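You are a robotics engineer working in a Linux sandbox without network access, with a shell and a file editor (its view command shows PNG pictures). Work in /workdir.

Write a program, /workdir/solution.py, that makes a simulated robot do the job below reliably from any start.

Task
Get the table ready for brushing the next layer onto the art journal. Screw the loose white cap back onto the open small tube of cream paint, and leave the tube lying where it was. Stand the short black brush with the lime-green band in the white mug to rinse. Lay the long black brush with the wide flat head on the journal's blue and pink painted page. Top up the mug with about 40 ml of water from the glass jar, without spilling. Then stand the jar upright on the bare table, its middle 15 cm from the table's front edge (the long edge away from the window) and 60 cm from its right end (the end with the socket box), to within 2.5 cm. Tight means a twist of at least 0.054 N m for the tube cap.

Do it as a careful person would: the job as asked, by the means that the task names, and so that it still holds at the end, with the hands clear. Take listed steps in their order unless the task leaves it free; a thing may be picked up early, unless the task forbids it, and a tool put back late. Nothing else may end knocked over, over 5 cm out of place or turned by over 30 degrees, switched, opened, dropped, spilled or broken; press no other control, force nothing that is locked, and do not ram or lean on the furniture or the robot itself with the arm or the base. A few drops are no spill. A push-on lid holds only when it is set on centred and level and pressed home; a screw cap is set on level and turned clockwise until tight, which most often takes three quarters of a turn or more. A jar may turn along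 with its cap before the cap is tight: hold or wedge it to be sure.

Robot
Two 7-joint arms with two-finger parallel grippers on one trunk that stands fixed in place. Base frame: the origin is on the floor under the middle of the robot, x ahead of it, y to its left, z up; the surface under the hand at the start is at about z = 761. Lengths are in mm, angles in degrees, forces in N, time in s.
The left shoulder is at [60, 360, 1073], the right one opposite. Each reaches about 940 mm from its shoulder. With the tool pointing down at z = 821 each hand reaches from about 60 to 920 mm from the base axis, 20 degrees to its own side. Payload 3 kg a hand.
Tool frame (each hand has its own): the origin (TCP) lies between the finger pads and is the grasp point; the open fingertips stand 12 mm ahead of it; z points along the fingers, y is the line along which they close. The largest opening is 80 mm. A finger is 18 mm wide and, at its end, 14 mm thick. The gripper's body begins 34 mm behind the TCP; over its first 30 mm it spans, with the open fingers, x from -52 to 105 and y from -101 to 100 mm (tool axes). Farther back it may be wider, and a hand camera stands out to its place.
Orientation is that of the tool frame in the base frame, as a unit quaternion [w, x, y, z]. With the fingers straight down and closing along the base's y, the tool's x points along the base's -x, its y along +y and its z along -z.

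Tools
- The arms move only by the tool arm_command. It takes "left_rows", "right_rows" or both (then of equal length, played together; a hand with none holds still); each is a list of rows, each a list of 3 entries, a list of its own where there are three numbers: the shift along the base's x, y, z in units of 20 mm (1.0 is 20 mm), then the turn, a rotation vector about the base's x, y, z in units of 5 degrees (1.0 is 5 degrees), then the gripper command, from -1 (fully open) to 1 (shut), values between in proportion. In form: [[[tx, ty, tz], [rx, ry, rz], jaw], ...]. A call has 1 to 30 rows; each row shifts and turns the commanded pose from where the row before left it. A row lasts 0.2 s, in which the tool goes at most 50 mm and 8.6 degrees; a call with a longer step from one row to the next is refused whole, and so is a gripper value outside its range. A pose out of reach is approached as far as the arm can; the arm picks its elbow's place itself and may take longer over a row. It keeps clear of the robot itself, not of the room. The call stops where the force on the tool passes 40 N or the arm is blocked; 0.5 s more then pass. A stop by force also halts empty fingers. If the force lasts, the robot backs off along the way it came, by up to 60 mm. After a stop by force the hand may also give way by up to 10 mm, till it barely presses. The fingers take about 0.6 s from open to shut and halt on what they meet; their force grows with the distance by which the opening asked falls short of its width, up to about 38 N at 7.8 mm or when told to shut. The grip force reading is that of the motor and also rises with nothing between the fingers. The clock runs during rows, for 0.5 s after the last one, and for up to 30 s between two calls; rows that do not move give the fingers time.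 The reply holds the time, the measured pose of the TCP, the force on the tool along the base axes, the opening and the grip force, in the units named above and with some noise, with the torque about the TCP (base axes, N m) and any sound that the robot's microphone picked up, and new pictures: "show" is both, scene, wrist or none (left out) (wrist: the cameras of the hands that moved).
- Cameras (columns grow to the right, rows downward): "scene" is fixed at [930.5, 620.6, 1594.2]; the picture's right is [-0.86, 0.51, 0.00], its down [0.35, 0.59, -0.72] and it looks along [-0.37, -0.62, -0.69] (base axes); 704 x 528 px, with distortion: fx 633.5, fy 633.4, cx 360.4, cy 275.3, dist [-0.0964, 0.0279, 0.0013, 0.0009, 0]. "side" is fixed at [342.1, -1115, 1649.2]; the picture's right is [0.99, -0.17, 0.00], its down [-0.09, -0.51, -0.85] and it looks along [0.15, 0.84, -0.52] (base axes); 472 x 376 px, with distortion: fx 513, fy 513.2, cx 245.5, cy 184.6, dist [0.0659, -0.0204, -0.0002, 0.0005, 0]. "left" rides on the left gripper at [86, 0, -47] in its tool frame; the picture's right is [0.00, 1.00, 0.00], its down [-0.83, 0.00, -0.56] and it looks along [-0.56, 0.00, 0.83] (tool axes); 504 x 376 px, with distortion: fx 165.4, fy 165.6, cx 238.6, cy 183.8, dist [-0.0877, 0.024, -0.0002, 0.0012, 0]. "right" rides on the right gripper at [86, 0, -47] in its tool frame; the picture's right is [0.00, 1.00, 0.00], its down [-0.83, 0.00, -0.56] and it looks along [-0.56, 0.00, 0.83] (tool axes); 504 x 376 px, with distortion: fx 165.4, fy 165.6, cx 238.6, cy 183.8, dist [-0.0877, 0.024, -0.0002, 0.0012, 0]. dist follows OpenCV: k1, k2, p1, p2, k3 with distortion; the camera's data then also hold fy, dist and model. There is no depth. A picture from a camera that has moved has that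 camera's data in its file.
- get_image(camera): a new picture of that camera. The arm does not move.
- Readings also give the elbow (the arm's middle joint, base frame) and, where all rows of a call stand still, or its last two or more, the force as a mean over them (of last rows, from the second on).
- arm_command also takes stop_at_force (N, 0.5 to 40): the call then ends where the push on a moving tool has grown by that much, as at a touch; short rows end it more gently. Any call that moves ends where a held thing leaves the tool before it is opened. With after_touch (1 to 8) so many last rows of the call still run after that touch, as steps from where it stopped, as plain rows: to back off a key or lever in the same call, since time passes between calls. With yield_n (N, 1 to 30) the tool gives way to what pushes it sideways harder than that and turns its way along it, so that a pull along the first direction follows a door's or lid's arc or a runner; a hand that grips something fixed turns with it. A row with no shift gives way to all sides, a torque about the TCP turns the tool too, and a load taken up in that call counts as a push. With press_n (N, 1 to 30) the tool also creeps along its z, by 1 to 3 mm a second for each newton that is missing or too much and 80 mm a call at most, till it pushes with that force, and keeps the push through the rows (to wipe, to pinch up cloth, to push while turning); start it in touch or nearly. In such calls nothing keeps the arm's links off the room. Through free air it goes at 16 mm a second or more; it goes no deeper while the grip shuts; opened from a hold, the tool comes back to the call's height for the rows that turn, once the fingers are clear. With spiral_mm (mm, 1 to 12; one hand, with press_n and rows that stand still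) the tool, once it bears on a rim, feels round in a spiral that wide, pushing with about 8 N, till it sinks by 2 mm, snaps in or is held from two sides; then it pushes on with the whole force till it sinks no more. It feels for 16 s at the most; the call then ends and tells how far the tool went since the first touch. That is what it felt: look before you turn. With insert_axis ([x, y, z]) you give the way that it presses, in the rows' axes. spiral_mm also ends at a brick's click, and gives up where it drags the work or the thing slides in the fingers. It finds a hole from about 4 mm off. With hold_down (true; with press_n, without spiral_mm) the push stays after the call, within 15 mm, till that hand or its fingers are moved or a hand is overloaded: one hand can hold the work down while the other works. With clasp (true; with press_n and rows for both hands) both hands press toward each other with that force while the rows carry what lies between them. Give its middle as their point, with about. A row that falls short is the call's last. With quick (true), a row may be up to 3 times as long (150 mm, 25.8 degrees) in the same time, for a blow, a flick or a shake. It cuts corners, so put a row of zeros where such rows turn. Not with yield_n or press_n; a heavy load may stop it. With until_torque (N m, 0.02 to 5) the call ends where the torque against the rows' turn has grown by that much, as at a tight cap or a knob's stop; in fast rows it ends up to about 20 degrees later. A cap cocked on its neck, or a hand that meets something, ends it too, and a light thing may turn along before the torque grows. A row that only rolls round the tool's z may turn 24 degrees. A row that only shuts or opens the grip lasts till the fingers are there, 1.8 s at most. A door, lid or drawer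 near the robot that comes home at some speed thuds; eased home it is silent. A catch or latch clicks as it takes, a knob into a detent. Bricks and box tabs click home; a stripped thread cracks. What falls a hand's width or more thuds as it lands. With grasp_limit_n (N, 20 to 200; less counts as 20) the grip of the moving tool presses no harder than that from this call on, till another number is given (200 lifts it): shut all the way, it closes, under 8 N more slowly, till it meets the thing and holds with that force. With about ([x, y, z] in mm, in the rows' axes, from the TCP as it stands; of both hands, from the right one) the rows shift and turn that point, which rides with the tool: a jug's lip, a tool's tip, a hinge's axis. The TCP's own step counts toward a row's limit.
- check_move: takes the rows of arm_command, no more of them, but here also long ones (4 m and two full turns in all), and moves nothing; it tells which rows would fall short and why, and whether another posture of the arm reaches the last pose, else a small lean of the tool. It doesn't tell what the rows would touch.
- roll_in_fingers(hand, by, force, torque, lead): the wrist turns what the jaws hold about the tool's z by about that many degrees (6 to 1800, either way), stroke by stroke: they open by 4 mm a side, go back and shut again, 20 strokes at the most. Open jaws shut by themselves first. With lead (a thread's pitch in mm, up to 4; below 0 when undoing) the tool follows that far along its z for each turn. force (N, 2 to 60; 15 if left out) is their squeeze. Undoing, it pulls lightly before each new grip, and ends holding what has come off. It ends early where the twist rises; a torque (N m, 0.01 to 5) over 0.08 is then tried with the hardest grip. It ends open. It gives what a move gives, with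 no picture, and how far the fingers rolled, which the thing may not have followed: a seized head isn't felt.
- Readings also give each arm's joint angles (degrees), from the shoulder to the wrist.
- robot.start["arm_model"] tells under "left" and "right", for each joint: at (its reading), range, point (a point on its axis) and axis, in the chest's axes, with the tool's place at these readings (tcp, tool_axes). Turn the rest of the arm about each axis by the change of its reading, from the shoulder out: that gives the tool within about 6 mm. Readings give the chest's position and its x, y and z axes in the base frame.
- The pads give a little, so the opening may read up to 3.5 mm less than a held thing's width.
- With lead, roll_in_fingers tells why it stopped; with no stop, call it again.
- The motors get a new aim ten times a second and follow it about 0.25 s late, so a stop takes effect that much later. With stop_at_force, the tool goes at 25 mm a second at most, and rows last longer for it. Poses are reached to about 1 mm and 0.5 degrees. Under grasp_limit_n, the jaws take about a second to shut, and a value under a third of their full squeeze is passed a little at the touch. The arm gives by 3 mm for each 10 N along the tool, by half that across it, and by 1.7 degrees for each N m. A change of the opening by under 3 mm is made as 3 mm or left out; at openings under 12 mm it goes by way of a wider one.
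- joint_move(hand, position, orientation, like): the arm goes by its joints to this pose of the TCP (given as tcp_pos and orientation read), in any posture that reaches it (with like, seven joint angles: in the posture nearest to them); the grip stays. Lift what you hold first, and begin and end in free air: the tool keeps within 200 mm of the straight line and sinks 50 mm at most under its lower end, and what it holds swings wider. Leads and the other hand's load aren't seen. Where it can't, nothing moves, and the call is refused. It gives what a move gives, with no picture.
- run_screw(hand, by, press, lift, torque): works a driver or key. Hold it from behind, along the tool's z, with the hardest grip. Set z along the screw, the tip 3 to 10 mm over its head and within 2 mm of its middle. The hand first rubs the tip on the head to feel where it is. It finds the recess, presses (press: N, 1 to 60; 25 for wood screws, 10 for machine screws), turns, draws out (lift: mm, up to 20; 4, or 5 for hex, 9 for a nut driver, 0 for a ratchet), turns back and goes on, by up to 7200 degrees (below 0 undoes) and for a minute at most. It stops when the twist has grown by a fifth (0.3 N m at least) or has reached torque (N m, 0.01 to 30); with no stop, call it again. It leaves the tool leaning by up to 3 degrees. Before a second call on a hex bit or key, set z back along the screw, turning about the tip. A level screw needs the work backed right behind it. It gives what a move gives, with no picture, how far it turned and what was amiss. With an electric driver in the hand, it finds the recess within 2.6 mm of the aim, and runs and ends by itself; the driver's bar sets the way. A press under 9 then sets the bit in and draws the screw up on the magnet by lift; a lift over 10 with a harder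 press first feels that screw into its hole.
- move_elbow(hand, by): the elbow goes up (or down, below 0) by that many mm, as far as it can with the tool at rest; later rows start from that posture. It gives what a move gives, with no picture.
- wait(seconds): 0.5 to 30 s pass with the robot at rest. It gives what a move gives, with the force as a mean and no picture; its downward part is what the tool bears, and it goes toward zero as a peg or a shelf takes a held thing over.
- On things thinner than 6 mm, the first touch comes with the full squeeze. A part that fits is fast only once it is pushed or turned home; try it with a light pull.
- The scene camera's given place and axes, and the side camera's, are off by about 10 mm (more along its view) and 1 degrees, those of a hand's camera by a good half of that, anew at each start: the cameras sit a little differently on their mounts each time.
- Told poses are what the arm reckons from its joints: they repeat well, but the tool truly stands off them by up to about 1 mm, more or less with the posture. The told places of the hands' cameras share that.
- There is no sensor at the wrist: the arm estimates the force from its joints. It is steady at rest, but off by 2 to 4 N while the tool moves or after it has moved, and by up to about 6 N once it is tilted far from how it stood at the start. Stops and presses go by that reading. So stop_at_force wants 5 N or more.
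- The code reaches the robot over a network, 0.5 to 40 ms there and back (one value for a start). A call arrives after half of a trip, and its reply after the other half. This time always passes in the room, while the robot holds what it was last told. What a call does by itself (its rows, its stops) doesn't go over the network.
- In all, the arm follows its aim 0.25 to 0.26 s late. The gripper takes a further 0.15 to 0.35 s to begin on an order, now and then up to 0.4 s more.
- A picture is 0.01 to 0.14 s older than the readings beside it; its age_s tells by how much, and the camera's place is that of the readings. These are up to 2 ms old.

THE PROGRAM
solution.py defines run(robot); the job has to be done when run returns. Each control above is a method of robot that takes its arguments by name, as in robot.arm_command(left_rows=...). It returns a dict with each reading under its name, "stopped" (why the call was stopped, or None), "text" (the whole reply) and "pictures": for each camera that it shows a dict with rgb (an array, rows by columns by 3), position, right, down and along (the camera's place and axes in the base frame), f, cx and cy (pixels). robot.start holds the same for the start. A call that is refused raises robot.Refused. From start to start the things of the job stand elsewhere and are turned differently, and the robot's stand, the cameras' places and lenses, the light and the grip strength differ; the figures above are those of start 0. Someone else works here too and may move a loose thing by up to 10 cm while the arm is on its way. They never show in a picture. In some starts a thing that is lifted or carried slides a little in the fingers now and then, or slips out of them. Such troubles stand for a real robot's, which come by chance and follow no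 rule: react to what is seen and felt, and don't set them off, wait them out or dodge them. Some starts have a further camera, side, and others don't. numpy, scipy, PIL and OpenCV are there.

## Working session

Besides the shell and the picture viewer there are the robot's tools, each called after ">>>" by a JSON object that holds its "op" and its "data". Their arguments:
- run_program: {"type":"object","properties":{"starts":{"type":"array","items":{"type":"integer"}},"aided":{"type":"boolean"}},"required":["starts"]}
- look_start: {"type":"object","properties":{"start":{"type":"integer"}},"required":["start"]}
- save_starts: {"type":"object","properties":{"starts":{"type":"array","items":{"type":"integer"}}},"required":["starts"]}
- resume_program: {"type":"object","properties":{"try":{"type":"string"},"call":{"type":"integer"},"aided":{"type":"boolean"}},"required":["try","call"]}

Start 0 reads:
t: 0.0
left_tcp_pos: [595.0, 263.4, 1181.2]
left_orientation: [0.0, 0.0, 1.0, 0.0]
left_ft_force: [0.0, 0.0, 0.0]
left_wrist_torque: [0.0, 0.0, 0.0]
left_grip_width: 80.2
left_grip_force: 0.0
left_joint angles: [4.1, -3.5, 6.0, 106.4, 0.4, 77.1, 9.9]
left_elbow: [122.0, 346.8, 1392.9]
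right_tcp_pos: [661.1, -216.3, 1125.7]
right_orientation: [0.0, 0.0, 1.0, 0.0]
right_ft_force: [0.0, 0.0, 0.0]
right_wrist_torque: [0.0, 0.0, 0.0]
right_grip_width: 80.2
right_grip_force: 0.0
right_joint angles: [9.0, 10.5, 4.9, 96.9, -1.0, 72.6, 14.1]
right_elbow: [196.0, -331.1, 1369.1]
chest position: [0.0, -0.1, 1073.1]
chest axes: [[1.0, -0.0002, 0.0], [0.0002, 1.0, 0.0], [0.0, 0.0, 1.0]]
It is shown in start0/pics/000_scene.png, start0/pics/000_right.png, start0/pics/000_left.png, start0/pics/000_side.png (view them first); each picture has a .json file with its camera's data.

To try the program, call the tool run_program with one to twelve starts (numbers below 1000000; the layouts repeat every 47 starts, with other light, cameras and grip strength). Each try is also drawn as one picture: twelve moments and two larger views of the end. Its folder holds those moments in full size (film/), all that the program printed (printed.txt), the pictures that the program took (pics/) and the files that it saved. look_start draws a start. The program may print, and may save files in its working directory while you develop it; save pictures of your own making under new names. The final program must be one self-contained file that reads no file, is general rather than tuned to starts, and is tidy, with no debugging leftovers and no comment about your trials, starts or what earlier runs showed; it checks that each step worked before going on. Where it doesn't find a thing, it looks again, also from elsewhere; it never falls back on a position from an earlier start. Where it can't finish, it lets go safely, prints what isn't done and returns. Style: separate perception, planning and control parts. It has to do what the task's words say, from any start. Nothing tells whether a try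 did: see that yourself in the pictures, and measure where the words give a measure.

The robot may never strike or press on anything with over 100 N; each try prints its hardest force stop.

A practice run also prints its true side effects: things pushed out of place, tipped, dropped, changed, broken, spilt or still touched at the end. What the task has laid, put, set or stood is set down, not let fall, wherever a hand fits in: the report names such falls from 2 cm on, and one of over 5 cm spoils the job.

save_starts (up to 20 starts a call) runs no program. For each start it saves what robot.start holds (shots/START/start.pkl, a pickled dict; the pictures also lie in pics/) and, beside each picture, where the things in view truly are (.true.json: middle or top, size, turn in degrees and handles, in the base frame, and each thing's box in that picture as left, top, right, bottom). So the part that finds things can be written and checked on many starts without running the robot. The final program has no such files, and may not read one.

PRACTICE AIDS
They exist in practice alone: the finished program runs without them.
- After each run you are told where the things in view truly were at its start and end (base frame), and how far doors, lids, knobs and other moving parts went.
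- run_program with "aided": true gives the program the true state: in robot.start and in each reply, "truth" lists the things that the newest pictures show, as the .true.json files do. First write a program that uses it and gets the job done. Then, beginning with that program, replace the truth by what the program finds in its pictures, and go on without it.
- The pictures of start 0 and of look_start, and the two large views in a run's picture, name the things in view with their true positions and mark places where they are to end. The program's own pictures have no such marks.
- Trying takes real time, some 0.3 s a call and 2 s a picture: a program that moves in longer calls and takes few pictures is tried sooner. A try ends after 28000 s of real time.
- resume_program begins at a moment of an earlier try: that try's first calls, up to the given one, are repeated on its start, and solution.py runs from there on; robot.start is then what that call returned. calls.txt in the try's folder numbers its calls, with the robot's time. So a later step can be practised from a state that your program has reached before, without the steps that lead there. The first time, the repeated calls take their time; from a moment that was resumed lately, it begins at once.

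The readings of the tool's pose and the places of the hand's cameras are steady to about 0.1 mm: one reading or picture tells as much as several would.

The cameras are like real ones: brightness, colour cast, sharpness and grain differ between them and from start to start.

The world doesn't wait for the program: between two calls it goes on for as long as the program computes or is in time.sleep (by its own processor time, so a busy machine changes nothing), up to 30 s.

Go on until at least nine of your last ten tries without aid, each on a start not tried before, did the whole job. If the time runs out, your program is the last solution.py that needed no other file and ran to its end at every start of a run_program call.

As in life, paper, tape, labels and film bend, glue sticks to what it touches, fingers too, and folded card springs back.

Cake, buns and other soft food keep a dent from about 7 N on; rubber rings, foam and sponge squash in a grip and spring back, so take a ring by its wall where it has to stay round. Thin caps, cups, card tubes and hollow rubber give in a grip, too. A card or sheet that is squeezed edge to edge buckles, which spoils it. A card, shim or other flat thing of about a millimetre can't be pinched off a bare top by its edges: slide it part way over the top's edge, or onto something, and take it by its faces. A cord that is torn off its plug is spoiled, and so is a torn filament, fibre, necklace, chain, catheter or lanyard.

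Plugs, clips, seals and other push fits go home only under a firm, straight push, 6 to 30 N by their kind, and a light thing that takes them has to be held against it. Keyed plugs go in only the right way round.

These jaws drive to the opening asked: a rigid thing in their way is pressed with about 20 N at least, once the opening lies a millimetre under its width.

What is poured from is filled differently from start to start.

```bash
cd /workdir; ls -laR . | head -50; nproc; free -g; python3 -V; pip list 2>/dev/null | head -50
```

```text
.:
total 16
drwxr-xr-x  4 agent agent 4096 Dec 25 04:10 .
drwxr-xr-x 22 root  root  4096 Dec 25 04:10 ..
drwxr-xr-x  2 agent agent 4096 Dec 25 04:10 pics
drwxr-xr-x  3 agent agent 4096 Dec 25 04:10 start0

./pics:
total 8
drwxr-xr-x 2 agent agent 4096 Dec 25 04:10 .
drwxr-xr-x 4 agent agent 4096 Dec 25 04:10 ..

./start0:
total 12
drwxr-xr-x 3 agent agent 4096 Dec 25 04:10 .
drwxr-xr-x 4 agent agent 4096 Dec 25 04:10 ..
drwxr-xr-x 2 agent agent 4096 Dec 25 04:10 pics

./start0/pics:
total 1508
drwxr-xr-x 2 agent agent   4096 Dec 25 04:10 .
drwxr-xr-x 3 agent agent   4096 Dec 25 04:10 ..
-rw-r--r-- 1 agent agent    271 Jan  1  1970 000_left.json
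-rw-r--r-- 1 agent agent 287828 Jan  1  1970 000_left.png
-rw-r--r-- 1 agent agent    270 Jan  1  1970 000_right.json
-rw-r--r-- 1 agent agent 280745 Jan  1  1970 000_right.png
-rw-r--r-- 1 agent agent    270 Jan  1  1970 000_scene.json
-rw-r--r-- 1 agent agent 627184 Jan  1  1970 000_scene.png
-rw-r--r-- 1 agent agent    276 Jan  1  1970 000_side.json
-rw-r--r-- 1 agent agent 311975 Jan  1  1970 000_side.png
2
               total        used        free      shared  buff/cache   available
Mem:               3           0           3           0           0           3
Swap:              0           0           0
Python 3.13.15
```

View /workdir/start0/pics/000_scene.png

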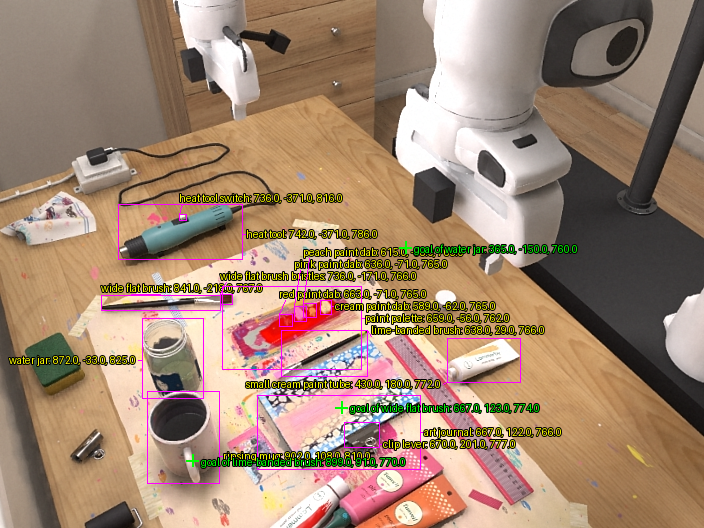

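View /workdir/start0/pics/000_right.png

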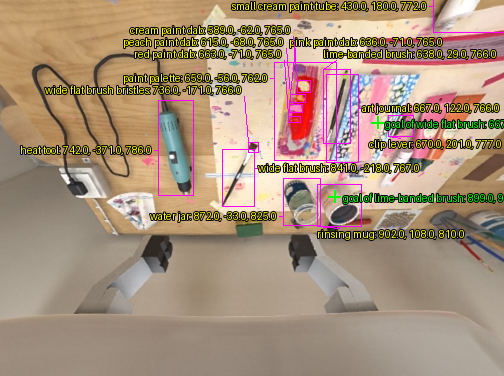

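View /workdir/start0/pics/000_left.png

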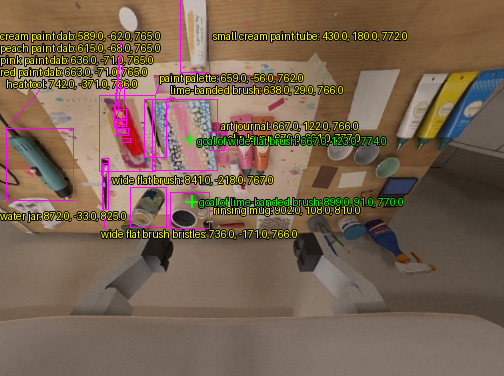

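View /workdir/start0/pics/000_side.png

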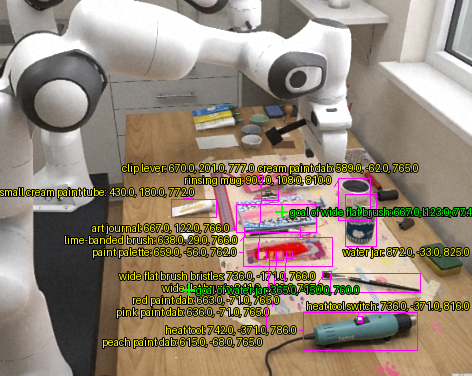

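>>> {"op": "save_starts", "data": {"starts": [0,1,2,3,4,5,6,7,8,9,10,11,12,13,14,15,16,17,18,19]}}

```text
shots/0: start.pkl, pics/000_scene.true.json, pics/000_right.true.json, pics/000_left.true.json, pics/000_side.true.json
shots/1: start.pkl, pics/000_scene.true.json, pics/000_right.true.json, pics/000_left.true.json, pics/000_side.true.json
shots/2: start.pkl, pics/000_scene.true.json, pics/000_right.true.json, pics/000_left.true.json, pics/000_side.true.json
shots/3: start.pkl, pics/000_scene.true.json, pics/000_right.true.json, pics/000_left.true.json, pics/000_side.true.json
shots/4: start.pkl, pics/000_scene.true.json, pics/000_right.true.json, pics/000_left.true.json, pics/000_side.true.json
shots/5: start.pkl, pics/000_scene.true.json, pics/000_right.true.json, pics/000_left.true.json, pics/000_side.true.json
shots/6: start.pkl, pics/000_scene.true.json, pics/000_right.true.json, pics/000_left.true.json, pics/000_side.true.json
shots/7: start.pkl, pics/000_scene.true.json, pics/000_right.true.json, pics/000_left.true.json, pics/000_side.true.json
shots/8: start.pkl, pics/000_scene.true.json, pics/000_right.true.json, pics/000_left.true.json, pics/000_side.true.json
shots/9: start.pkl, pics/000_scene.true.json, pics/000_right.true.json, pics/000_left.true.json, pics/000_side.true.json
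shots/10: start.pkl, pics/000_scene.true.json, pics/000_right.true.json, pics/000_left.true.json, pics/000_side.true.json
shots/11: start.pkl, pics/000_scene.true.json, pics/000_right.true.json, pics/000_left.true.json, pics/000_side.true.json
shots/12: start.pkl, pics/000_scene.true.json, pics/000_right.true.json, pics/000_left.true.json, pics/000_side.true.json
shots/13: start.pkl, pics/000_scene.true.json, pics/000_right.true.json, pics/000_left.true.json, pics/000_side.true.json
shots/14: start.pkl, pics/000_scene.true.json, pics/000_right.true.json, pics/000_left.true.json, pics/000_side.true.json
shots/15: start.pkl, pics/000_scene.true.json, pics/000_right.true.json, pics/000_left.true.json, pics/000_side.true.json
shots/16: start.pkl, pics/000_scene.true.json, pics/000_right.true.json, pics/000_left.true.json, pics/000_side.true.json
shots/17: start.pkl, pics/000_scene.true.json, pics/000_right.true.json, pics/000_left.true.json, pics/000_side.true.json
shots/18: start.pkl, pics/000_scene.true.json, pics/000_right.true.json, pics/000_left.true.json, pics/000_side.true.json
shots/19: start.pkl, pics/000_scene.true.json, pics/000_right.true.json, pics/000_left.true.json, pics/000_side.true.json
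```

```bash
cd /workdir; cat start0/pics/*.json; python3 -c "
import numpy, scipy, PIL, cv2; print(numpy.__version__, scipy.__version__, PIL.__version__, cv2.__version__)"; python3 -c "import matplotlib" ; python3 -c "import sklearn"; python3 -c "import torch"; which gcc g++
```

```text
{"position": [509.2, 263.7, 1228.7], "right": [0.0004, 1.0, 0.0006], "down": [0.8271, -0.0007, 0.5621], "along": [0.5621, 0.0003, -0.8271], "f": 165.4, "cx": 238.6, "cy": 183.8, "fy": 165.6, "dist": [-0.0877, 0.024, -0.0002, 0.0012, 0], "model": "radial", "age_s": 0.053}{"position": [574.4, -215.8, 1173.2], "right": [0.0008, 1.0, 0.0], "down": [0.8268, -0.0007, 0.5625], "along": [0.5625, -0.0004, -0.8268], "f": 165.4, "cx": 238.6, "cy": 183.8, "fy": 165.6, "dist": [-0.0877, 0.024, -0.0002, 0.0012, 0], "model": "radial", "age_s": 0.037}{"position": [930.5, 620.6, 1594.2], "right": [-0.859, 0.512, 0.0], "down": [0.3539, 0.5937, -0.7227], "along": [-0.37, -0.6208, -0.6912], "f": 633.5, "cx": 360.4, "cy": 275.3, "fy": 633.4, "dist": [-0.0964, 0.0279, 0.0013, 0.0009, 0], "model": "radial", "age_s": 0.049}{"position": [342.1, -1115.0, 1649.2], "right": [0.9853, -0.1707, 0.0], "down": [-0.089, -0.5137, -0.8533], "along": [0.1457, 0.8408, -0.5214], "f": 513.0, "cx": 245.5, "cy": 184.6, "fy": 513.2, "dist": [0.0659, -0.0204, -0.0002, 0.0005, 0], "model": "radial", "age_s": 0.052}2.3.5 1.16.1 12.3.0 4.12.0Traceback (most recent call last):
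  File "<string>", line 1, in <module>
    import matplotlib
ModuleNotFoundError: No module named 'matplotlib'
Traceback (most recent call last):
  File "<string>", line 1, in <module>
    import sklearn
ModuleNotFoundError: No module named 'sklearn'
Traceback (most recent call last):
  File "<string>", line 1, in <module>
    import torch
ModuleNotFoundError: No module named 'torch'
which: no gcc in (/usr/local/sbin:/usr/local/bin:/usr/sbin:/usr/bin:/sbin:/bin)
which: no g++ in (/usr/local/sbin:/usr/local/bin:/usr/sbin:/usr/bin:/sbin:/bin)
```

```bash
cd /workdir; ls -la shots/0 shots/0/pics; cat shots/0/pics/000_scene.true.json; echo; cat shots/0/pics/000_left.true.json; echo; python3 -c "
import pickle
d=pickle.load(open('shots/0/start.pkl','rb'))
for k,v in d.items():
    if k=='pictures':
        for c,p in v.items(): print(c,{a:(b if a!='rgb' else b.shape) for a,b in p.items()})
    else: print(k,':',v)
"
```

```text
shots/0:
total 2740
drwxr-xr-x  3 agent agent    4096 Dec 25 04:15 .
drwxr-xr-x 22 agent agent    4096 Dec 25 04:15 ..
drwxr-xr-x  2 agent agent    4096 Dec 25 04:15 pics
-rw-r--r--  1 agent agent 2790048 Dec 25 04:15 start.pkl

shots/0/pics:
total 1488
drwxr-xr-x 2 agent agent   4096 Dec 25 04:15 .
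drwxr-xr-x 3 agent agent   4096 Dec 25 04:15 ..
-rw-r--r-- 1 agent agent    271 Jan  1  1970 000_left.json
-rw-r--r-- 1 agent agent 277826 Jan  1  1970 000_left.png
-rw-r--r-- 1 agent agent   2798 Jan  1  1970 000_left.true.json
-rw-r--r-- 1 agent agent    270 Jan  1  1970 000_right.json
-rw-r--r-- 1 agent agent 268047 Jan  1  1970 000_right.png
-rw-r--r-- 1 agent agent   2800 Jan  1  1970 000_right.true.json
-rw-r--r-- 1 agent agent    270 Jan  1  1970 000_scene.json
-rw-r--r-- 1 agent agent 627195 Jan  1  1970 000_scene.png
-rw-r--r-- 1 agent agent   2836 Jan  1  1970 000_scene.true.json
-rw-r--r-- 1 agent agent    276 Jan  1  1970 000_side.json
-rw-r--r-- 1 agent agent 300781 Jan  1  1970 000_side.png
-rw-r--r-- 1 agent agent   2836 Jan  1  1970 000_side.true.json
{"time_s": 0.0, "things": [{"name": "small cream paint tube", "centre": [430.0, 180.0, 772.0], "size": [46.0, 35.0, 132.0], "yaw": -90.0, "tilt": 82, "foot_top_z": [746.0, 798.0], "box": [447, 338, 520, 382]}, {"name": "lime-banded brush", "centre": [638.0, 29.0, 766.0], "size": [163.0, 12.0, 10.0], "yaw": 1.0, "tilt": 1, "foot_top_z": [760.0, 772.0], "box": [281, 330, 367, 376]}, {"name": "rinsing mug", "centre": [902.0, 108.0, 810.0], "size": [86.0, 119.0, 97.0], "yaw": -10.0, "tilt": 0, "foot_top_z": [761.0, 858.0], "box": [147, 391, 219, 483]}, {"name": "wide flat brush", "centre": [841.0, -218.0, 767.0], "size": [214.0, 19.0, 12.0], "yaw": 156.0, "tilt": 1, "foot_top_z": [760.0, 774.0], "box": [101, 295, 220, 310]}, {"name": "art journal", "centre": [667.0, 122.0, 766.0], "size": [148.0, 210.0, 9.0], "yaw": -89.0, "tilt": 0, "foot_top_z": [761.0, 771.0], "box": [257, 395, 420, 469]}, {"name": "water jar", "centre": [872.0, -33.0, 825.0], "size": [73.0, 71.0, 128.0], "yaw": 26.0, "tilt": 0, "foot_top_z":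 [761.0, 889.0], "box": [142, 318, 203, 398]}, {"name": "table front", "top": [345.0, 100.0, 760.0], "size": [1400.0, 230.0], "yaw": -90.0}, {"name": "heat tool switch", "centre": [736.0, -371.0, 816.0], "handles": [[736.0, -371.0, 818.0]], "moves": "slides", "axis": [1.0, 0.03, 0.0], "now": 0.0, "shut_open": [0.0, 12.0], "box": [179, 214, 186, 220]}, {"name": "wide flat brush bristles", "centre": [736.0, -171.0, 766.0], "moves": "turns", "axis": [-0.41, -0.91, 0.0], "pivot": [743.0, -174.0, 766.0], "now": 0.1, "shut_open": [-45.0, 45.0], "box": [220, 294, 232, 304]}, {"name": "heat tool", "centre": [742.0, -371.0, 786.0], "size": [254.0, 51.0, 53.0], "yaw": 2.0, "tilt": 0, "foot_top_z": [760.0, 812.0], "box": [118, 204, 242, 259]}, {"name": "red paint dab", "centre": [663.0, -71.0, 765.0], "moves": "slides", "axis": [0.0, 0.0, -1.0], "now": -0.0, "shut_open": [0.0, 1.0], "box": [279, 314, 292, 326]}, {"name": "pink paint dab", "centre": [636.0, -71.0, 765.0], "moves": "slides", "axis": [0.0, 0.0, -1.0], "now": -0.0, "shut_open": [0.0, 1.0], "box": [294, 306, 306, 321]}, {"name": "peach paint dab", "centre": [615.0, -68.0, 765.0], "moves": "slides", "axis": [0.0, 0.0, -1.0], "now": -0.0, "shut_open": [0.0, 1.0], "box": [303, 303, 316, 317]}, {"name": "paint palette", "centre": [659.0, -56.0, 762.0], "size": [96.0, 226.0, 2.0], "yaw": -92.0, "tilt": 0, "foot_top_z": [761.0, 763.0], "box": [222, 286, 360, 368]}, {"name": "cream paint dab", "centre": [589.0, -62.0, 765.0], "moves": "slides", "axis": [0.0, 0.0, -1.0], "now": -0.0, "shut_open": [0.0, 1.0], "box": [320, 300, 331, 314]}, {"name": "clip lever", "centre": [670.0, 201.0, 777.0], "moves": "turns", "axis": [-1.0, -0.02, 0.0], "pivot": [670.0, 206.0, 770.0], "now": -1.5, "shut_open": [-31.0, 30.0], "box": [344, 422,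 379, 447]}]}
{"time_s": 0.0, "things": [{"name": "small cream paint tube", "centre": [430.0, 180.0, 772.0], "size": [46.0, 35.0, 132.0], "yaw": -90.0, "tilt": 82, "foot_top_z": [746.0, 798.0], "box": [180, -3, 209, 72]}, {"name": "lime-banded brush", "centre": [638.0, 29.0, 766.0], "size": [163.0, 12.0, 10.0], "yaw": 1.0, "tilt": 1, "foot_top_z": [760.0, 772.0], "box": [144, 99, 166, 157]}, {"name": "rinsing mug", "centre": [902.0, 108.0, 810.0], "size": [86.0, 119.0, 97.0], "yaw": -10.0, "tilt": 0, "foot_top_z": [761.0, 858.0], "box": [170, 192, 209, 228]}, {"name": "wide flat brush", "centre": [841.0, -218.0, 767.0], "size": [214.0, 19.0, 12.0], "yaw": 156.0, "tilt": 1, "foot_top_z": [760.0, 774.0], "box": [102, 163, 108, 209]}, {"name": "art journal", "centre": [667.0, 122.0, 766.0], "size": [148.0, 210.0, 9.0], "yaw": -89.0, "tilt": 0, "foot_top_z": [761.0, 771.0], "box": [152, 99, 217, 170]}, {"name": "water jar", "centre": [872.0, -33.0, 825.0], "size": [73.0, 71.0, 128.0], "yaw": 26.0, "tilt": 0, "foot_top_z": [761.0, 889.0], "box": [130, 187, 166, 227]}, {"name": "table front", "top": [345.0, 100.0, 760.0], "size": [1400.0, 230.0], "yaw": -90.0}, {"name": "heat tool switch", "centre": [736.0, -371.0, 816.0], "handles": [[736.0, -371.0, 818.0]], "moves": "slides", "axis": [1.0, 0.03, 0.0], "now": 0.0, "shut_open": [0.0, 12.0]}, {"name": "wide flat brush bristles", "centre": [736.0, -171.0, 766.0], "moves": "turns", "axis": [-0.41, -0.91, 0.0], "pivot": [743.0, -174.0, 766.0], "now": 0.1, "shut_open": [-45.0, 45.0], "box": [101, 158, 108, 165]}, {"name": "heat tool", "centre": [742.0, -371.0, 786.0], "size": [254.0, 51.0, 53.0], "yaw": 2.0, "tilt": 0, "foot_top_z": [760.0, 812.0], "box": [6, 128, 73, 200]}, {"name": "red paint dab", "centre": [663.0, -71.0, 765.0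], "moves": "slides", "axis": [0.0, 0.0, -1.0], "now": -0.0, "shut_open": [0.0, 1.0], "box": [121, 138, 130, 142]}, {"name": "pink paint dab", "centre": [636.0, -71.0, 765.0], "moves": "slides", "axis": [0.0, 0.0, -1.0], "now": -0.0, "shut_open": [0.0, 1.0], "box": [116, 128, 128, 135]}, {"name": "peach paint dab", "centre": [615.0, -68.0, 765.0], "moves": "slides", "axis": [0.0, 0.0, -1.0], "now": -0.0, "shut_open": [0.0, 1.0], "box": [114, 120, 126, 126]}, {"name": "paint palette", "centre": [659.0, -56.0, 762.0], "size": [96.0, 226.0, 2.0], "yaw": -92.0, "tilt": 0, "foot_top_z": [761.0, 763.0], "box": [99, 95, 155, 171]}, {"name": "cream paint dab", "centre": [589.0, -62.0, 765.0], "moves": "slides", "axis": [0.0, 0.0, -1.0], "now": -0.0, "shut_open": [0.0, 1.0], "box": [114, 109, 126, 119]}, {"name": "clip lever", "centre": [670.0, 201.0, 777.0], "moves": "turns", "axis": [-1.0, -0.02, 0.0], "pivot": [670.0, 206.0, 770.0], "now": -1.5, "shut_open": [-31.0, 30.0], "box": [209, 132, 224, 150]}]}
stopped : None
text : t: 0.0
left_tcp_pos: [595.0, 263.4, 1181.2]
left_orientation: [0.0, 0.0, 1.0, 0.0]
left_ft_force: [0.0, 0.0, 0.0]
left_wrist_torque: [0.0, 0.0, 0.0]
left_grip_width: 80.2
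left_grip_force: 0.0
left_joint angles: [4.1, -3.5, 6.0, 106.4, 0.4, 77.1, 9.9]
left_elbow: [122.0, 346.8, 1392.9]
right_tcp_pos: [661.1, -216.3, 1125.7]
right_orientation: [0.0, 0.0, 1.0, 0.0]
right_ft_force: [0.0, 0.0, 0.0]
right_wrist_torque: [0.0, 0.0, 0.0]
right_grip_width: 80.2
right_grip_force: 0.0
right_joint angles: [9.0, 10.5, 4.9, 96.9, -1.0, 72.6, 14.1]
right_elbow: [196.0, -331.1, 1369.1]
chest position: [0.0, -0.1, 1073.1]
chest axes: [[1.0, -0.0002, 0.0], [0.0002, 1.0, 0.0], [0.0, 0.0, 1.0]]
t : 0.0
left_tcp_pos : [595.0, 263.4, 1181.2]
left_orientation : [0.0, 0.0, 1.0, 0.0]
left_ft_force : [0.0, 0.0, 0.0]
left_wrist_torque : [0.0, 0.0, 0.0]
left_grip_width : 80.2
left_grip_force : 0.0
left_joint angles : [4.1, -3.5, 6.0, 106.4, 0.4, 77.1, 9.9]
left_elbow : [122.0, 346.8, 1392.9]
right_tcp_pos : [661.1, -216.3, 1125.7]
right_orientation : [0.0, 0.0, 1.0, 0.0]
right_ft_force : [0.0, 0.0, 0.0]
right_wrist_torque : [0.0, 0.0, 0.0]
right_grip_width : 80.2
right_grip_force : 0.0
right_joint angles : [9.0, 10.5, 4.9, 96.9, -1.0, 72.6, 14.1]
right_elbow : [196.0, -331.1, 1369.1]
chest position : [0.0, -0.1, 1073.1]
chest axes : [[1.0, -0.0002, 0.0], [0.0002, 1.0, 0.0], [0.0, 0.0, 1.0]]
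scene {'position': array([ 930.5,  620.6, 1594.2]), 'right': array([-0.859,  0.512,  0.   ]), 'down': array([ 0.3539,  0.5937, -0.7227]), 'along': array([-0.37  , -0.6208, -0.6912]), 'f': 633.5, 'cx': 360.4, 'cy': 275.3, 'fy': 633.4, 'dist': array([-0.0964,  0.0279,  0.0013,  0.0009,  0.    ]), 'model': 'radial', 'age_s': 0.049, 'rgb': (528, 704, 3)}
right {'position': array([ 574.4, -215.8, 1173.2]), 'right': array([8.e-04, 1.e+00, 0.e+00]), 'down': array([ 8.268e-01, -7.000e-04,  5.625e-01]), 'along': array([ 5.625e-01, -4.000e-04, -8.268e-01]), 'f': 165.4, 'cx': 238.6, 'cy': 183.8, 'fy': 165.6, 'dist': array([-0.0877,  0.024 , -0.0002,  0.0012,  0.    ]), 'model': 'radial', 'age_s': 0.037, 'rgb': (376, 504, 3)}
left {'position': array([ 509.2,  263.7, 1228.7]), 'right': array([4.e-04, 1.e+00, 6.e-04]), 'down': array([ 8.271e-01, -7.000e-04,  5.621e-01]), 'along': array([ 5.621e-01,  3.000e-04, -8.271e-01]), 'f': 165.4, 'cx': 238.6, 'cy': 183.8, 'fy': 165.6, 'dist': array([-0.0877,  0.024 , -0.0002,  0.0012,  0.    ]), 'model': 'radial', 'age_s': 0.053, 'rgb': (376, 504, 3)}
side {'position': array([  342.1, -1115. ,  1649.2]), 'right': array([ 0.9853, -0.1707,  0.    ]), 'down': array([-0.089 , -0.5137, -0.8533]), 'along': array([ 0.1457,  0.8408, -0.5214]), 'f': 513.0, 'cx': 245.5, 'cy': 184.6, 'fy': 513.2, 'dist': array([ 0.0659, -0.0204, -0.0002,  0.0005,  0.    ]), 'model': 'radial', 'age_s': 0.052, 'rgb': (376, 472, 3)}
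arm_model : {'left': {'at': [4.07, -3.54, 5.96, 106.39, 0.38, 77.13, 9.92], 'range': [[-164.0, 164.0], [-99.0, 99.0], [-164.0, 164.0], [6.0, 174.0], [-164.0, 164.0], [-33.0, 179.0], [-209.0, 119.0]], 'point': [[60.0, 360.0, 0.0], [60.0, 360.0, 0.0], [40.5, 361.4, 315.4], [121.6, 347.0, 320.5], [508.4, 278.8, 315.4], [508.4, 278.8, 315.4], [595.1, 263.6, 208.4]], 'axis': [[0.0, 0.0, -1.0], [0.071, 0.9975, 0.0], [0.0616, -0.0044, -0.9981], [0.1739, 0.9847, 0.0064], [-0.9603, 0.1682, 0.2227], [0.1725, 0.985, -0.0001], [0.0, 0.0001, 1.0]], 'slides': [False, False, False, False, False, False, False], 'tcp': [595.1, 263.6, 108.4], 'tool_axes': [[-1.0, 0.0002, 0.0], [0.0002, 1.0, -0.0001], [0.0, -0.0001, -1.0]]}, 'right': {'at': [9.01, 10.54, 4.87, 96.88, -0.97, 72.58, 14.12], 'range': [[-164.0, 164.0], [-99.0, 99.0], [-164.0, 164.0], [6.0, 174.0], [-164.0, 164.0], [-33.0, 179.0], [-209.0, 119.0]], 'point': [[60.0, -360.0, 0.0], [60.0, -360.0, 0.0], [117.1, -350.9, 310.7], [195.8, -331.4, 295.6], [575.5, -237.6, 259.6], [575.5, -237.6, 259.6], [660.9, -216.2, 152.7]], 'axis': [[0.0, 0.0, 1.0], [-0.1566, 0.9877, 0.0], [0.1807, 0.0286, 0.9831], [-0.2384, 0.971, 0.0155], [0.9257, 0.2321, -0.2988], [-0.2434, 0.9699, -0.0006], [0.0007, -0.0005, -1.0]], 'slides': [False, False, False, False, False, False, False], 'tcp': [661.0, -216.3, 52.7], 'tool_axes': [[-1.0, 0.0006, -0.0007], [0.0006, 1.0, -0.0005], [0.0007, -0.0005, -1.0]]}}
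```

>>> {"op": "save_starts", "data": {"starts": [20,21,22,23,24,25,26,27,28,29,30,31,32,33]}}

```text
shots/20: start.pkl, pics/000_scene.true.json, pics/000_right.true.json, pics/000_left.true.json, pics/000_side.true.json
shots/21: start.pkl, pics/000_scene.true.json, pics/000_right.true.json, pics/000_left.true.json, pics/000_side.true.json
shots/22: start.pkl, pics/000_scene.true.json, pics/000_right.true.json, pics/000_left.true.json, pics/000_side.true.json
shots/23: start.pkl, pics/000_scene.true.json, pics/000_right.true.json, pics/000_left.true.json, pics/000_side.true.json
shots/24: start.pkl, pics/000_scene.true.json, pics/000_right.true.json, pics/000_left.true.json, pics/000_side.true.json
shots/25: start.pkl, pics/000_scene.true.json, pics/000_right.true.json, pics/000_left.true.json, pics/000_side.true.json
shots/26: start.pkl, pics/000_scene.true.json, pics/000_right.true.json, pics/000_left.true.json, pics/000_side.true.json
shots/27: start.pkl, pics/000_scene.true.json, pics/000_right.true.json, pics/000_left.true.json, pics/000_side.true.json
shots/28: start.pkl, pics/000_scene.true.json, pics/000_right.true.json, pics/000_left.true.json, pics/000_side.true.json
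shots/29: start.pkl, pics/000_scene.true.json, pics/000_right.true.json, pics/000_left.true.json, pics/000_side.true.json
shots/30: start.pkl, pics/000_scene.true.json, pics/000_right.true.json, pics/000_left.true.json, pics/000_side.true.json
shots/31: start.pkl, pics/000_scene.true.json, pics/000_right.true.json, pics/000_left.true.json, pics/000_side.true.json
shots/32: start.pkl, pics/000_scene.true.json, pics/000_right.true.json, pics/000_left.true.json, pics/000_side.true.json
shots/33: start.pkl, pics/000_scene.true.json, pics/000_right.true.json, pics/000_left.true.json, pics/000_side.true.json
```

```bash
cd /workdir; mkdir -p tmp; cat > tmp/mont.py <<'E'
import sys, numpy as np, cv2
def mont(files, cols, out, scale=1.0, crop=None, labels=None):
    ims=[]
    for i,f in enumerate(files):
        im=cv2.imread(f) if isinstance(f,str) else f
        if im is None: continue
        if crop: im=im[crop[1]:crop[3],crop[0]:crop[2]]
        im=cv2.resize(im,None,fx=scale,fy=scale,interpolation=cv2.INTER_CUBIC if scale>1 else cv2.INTER_AREA)
        l=labels[i] if labels else (f if isinstance(f,str) else str(i))
        cv2.putText(im,str(l)[-40:],(3,14),0,0.5,(0,255,255),1)
        ims.append(im)
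    h=max(i.shape[0] for i in ims); w=max(i.shape[1] for i in ims)
    rows=(len(ims)+cols-1)//cols
    M=np.zeros((rows*h,cols*w,3),np.uint8)
    for k,im in enumerate(ims):
        M[k//cols*h:k//cols*h+im.shape[0],k%cols*w:k%cols*w+im.shape[1]]=im
    cv2.imwrite(out,M)
E
cd tmp; python3 -c "
from mont import *
mont([f'../shots/{i}/pics/000_scene.png' for i in range(0,6)],3,'m1.png',0.95)
mont([f'../shots/{i}/pics/000_scene.png' for i in range(6,12)],3,'m2.png',0.95)
mont([f'../shots/0/pics/000_scene.png'],1,'m3.png',2.5)
"
```

```text
(no output)
```

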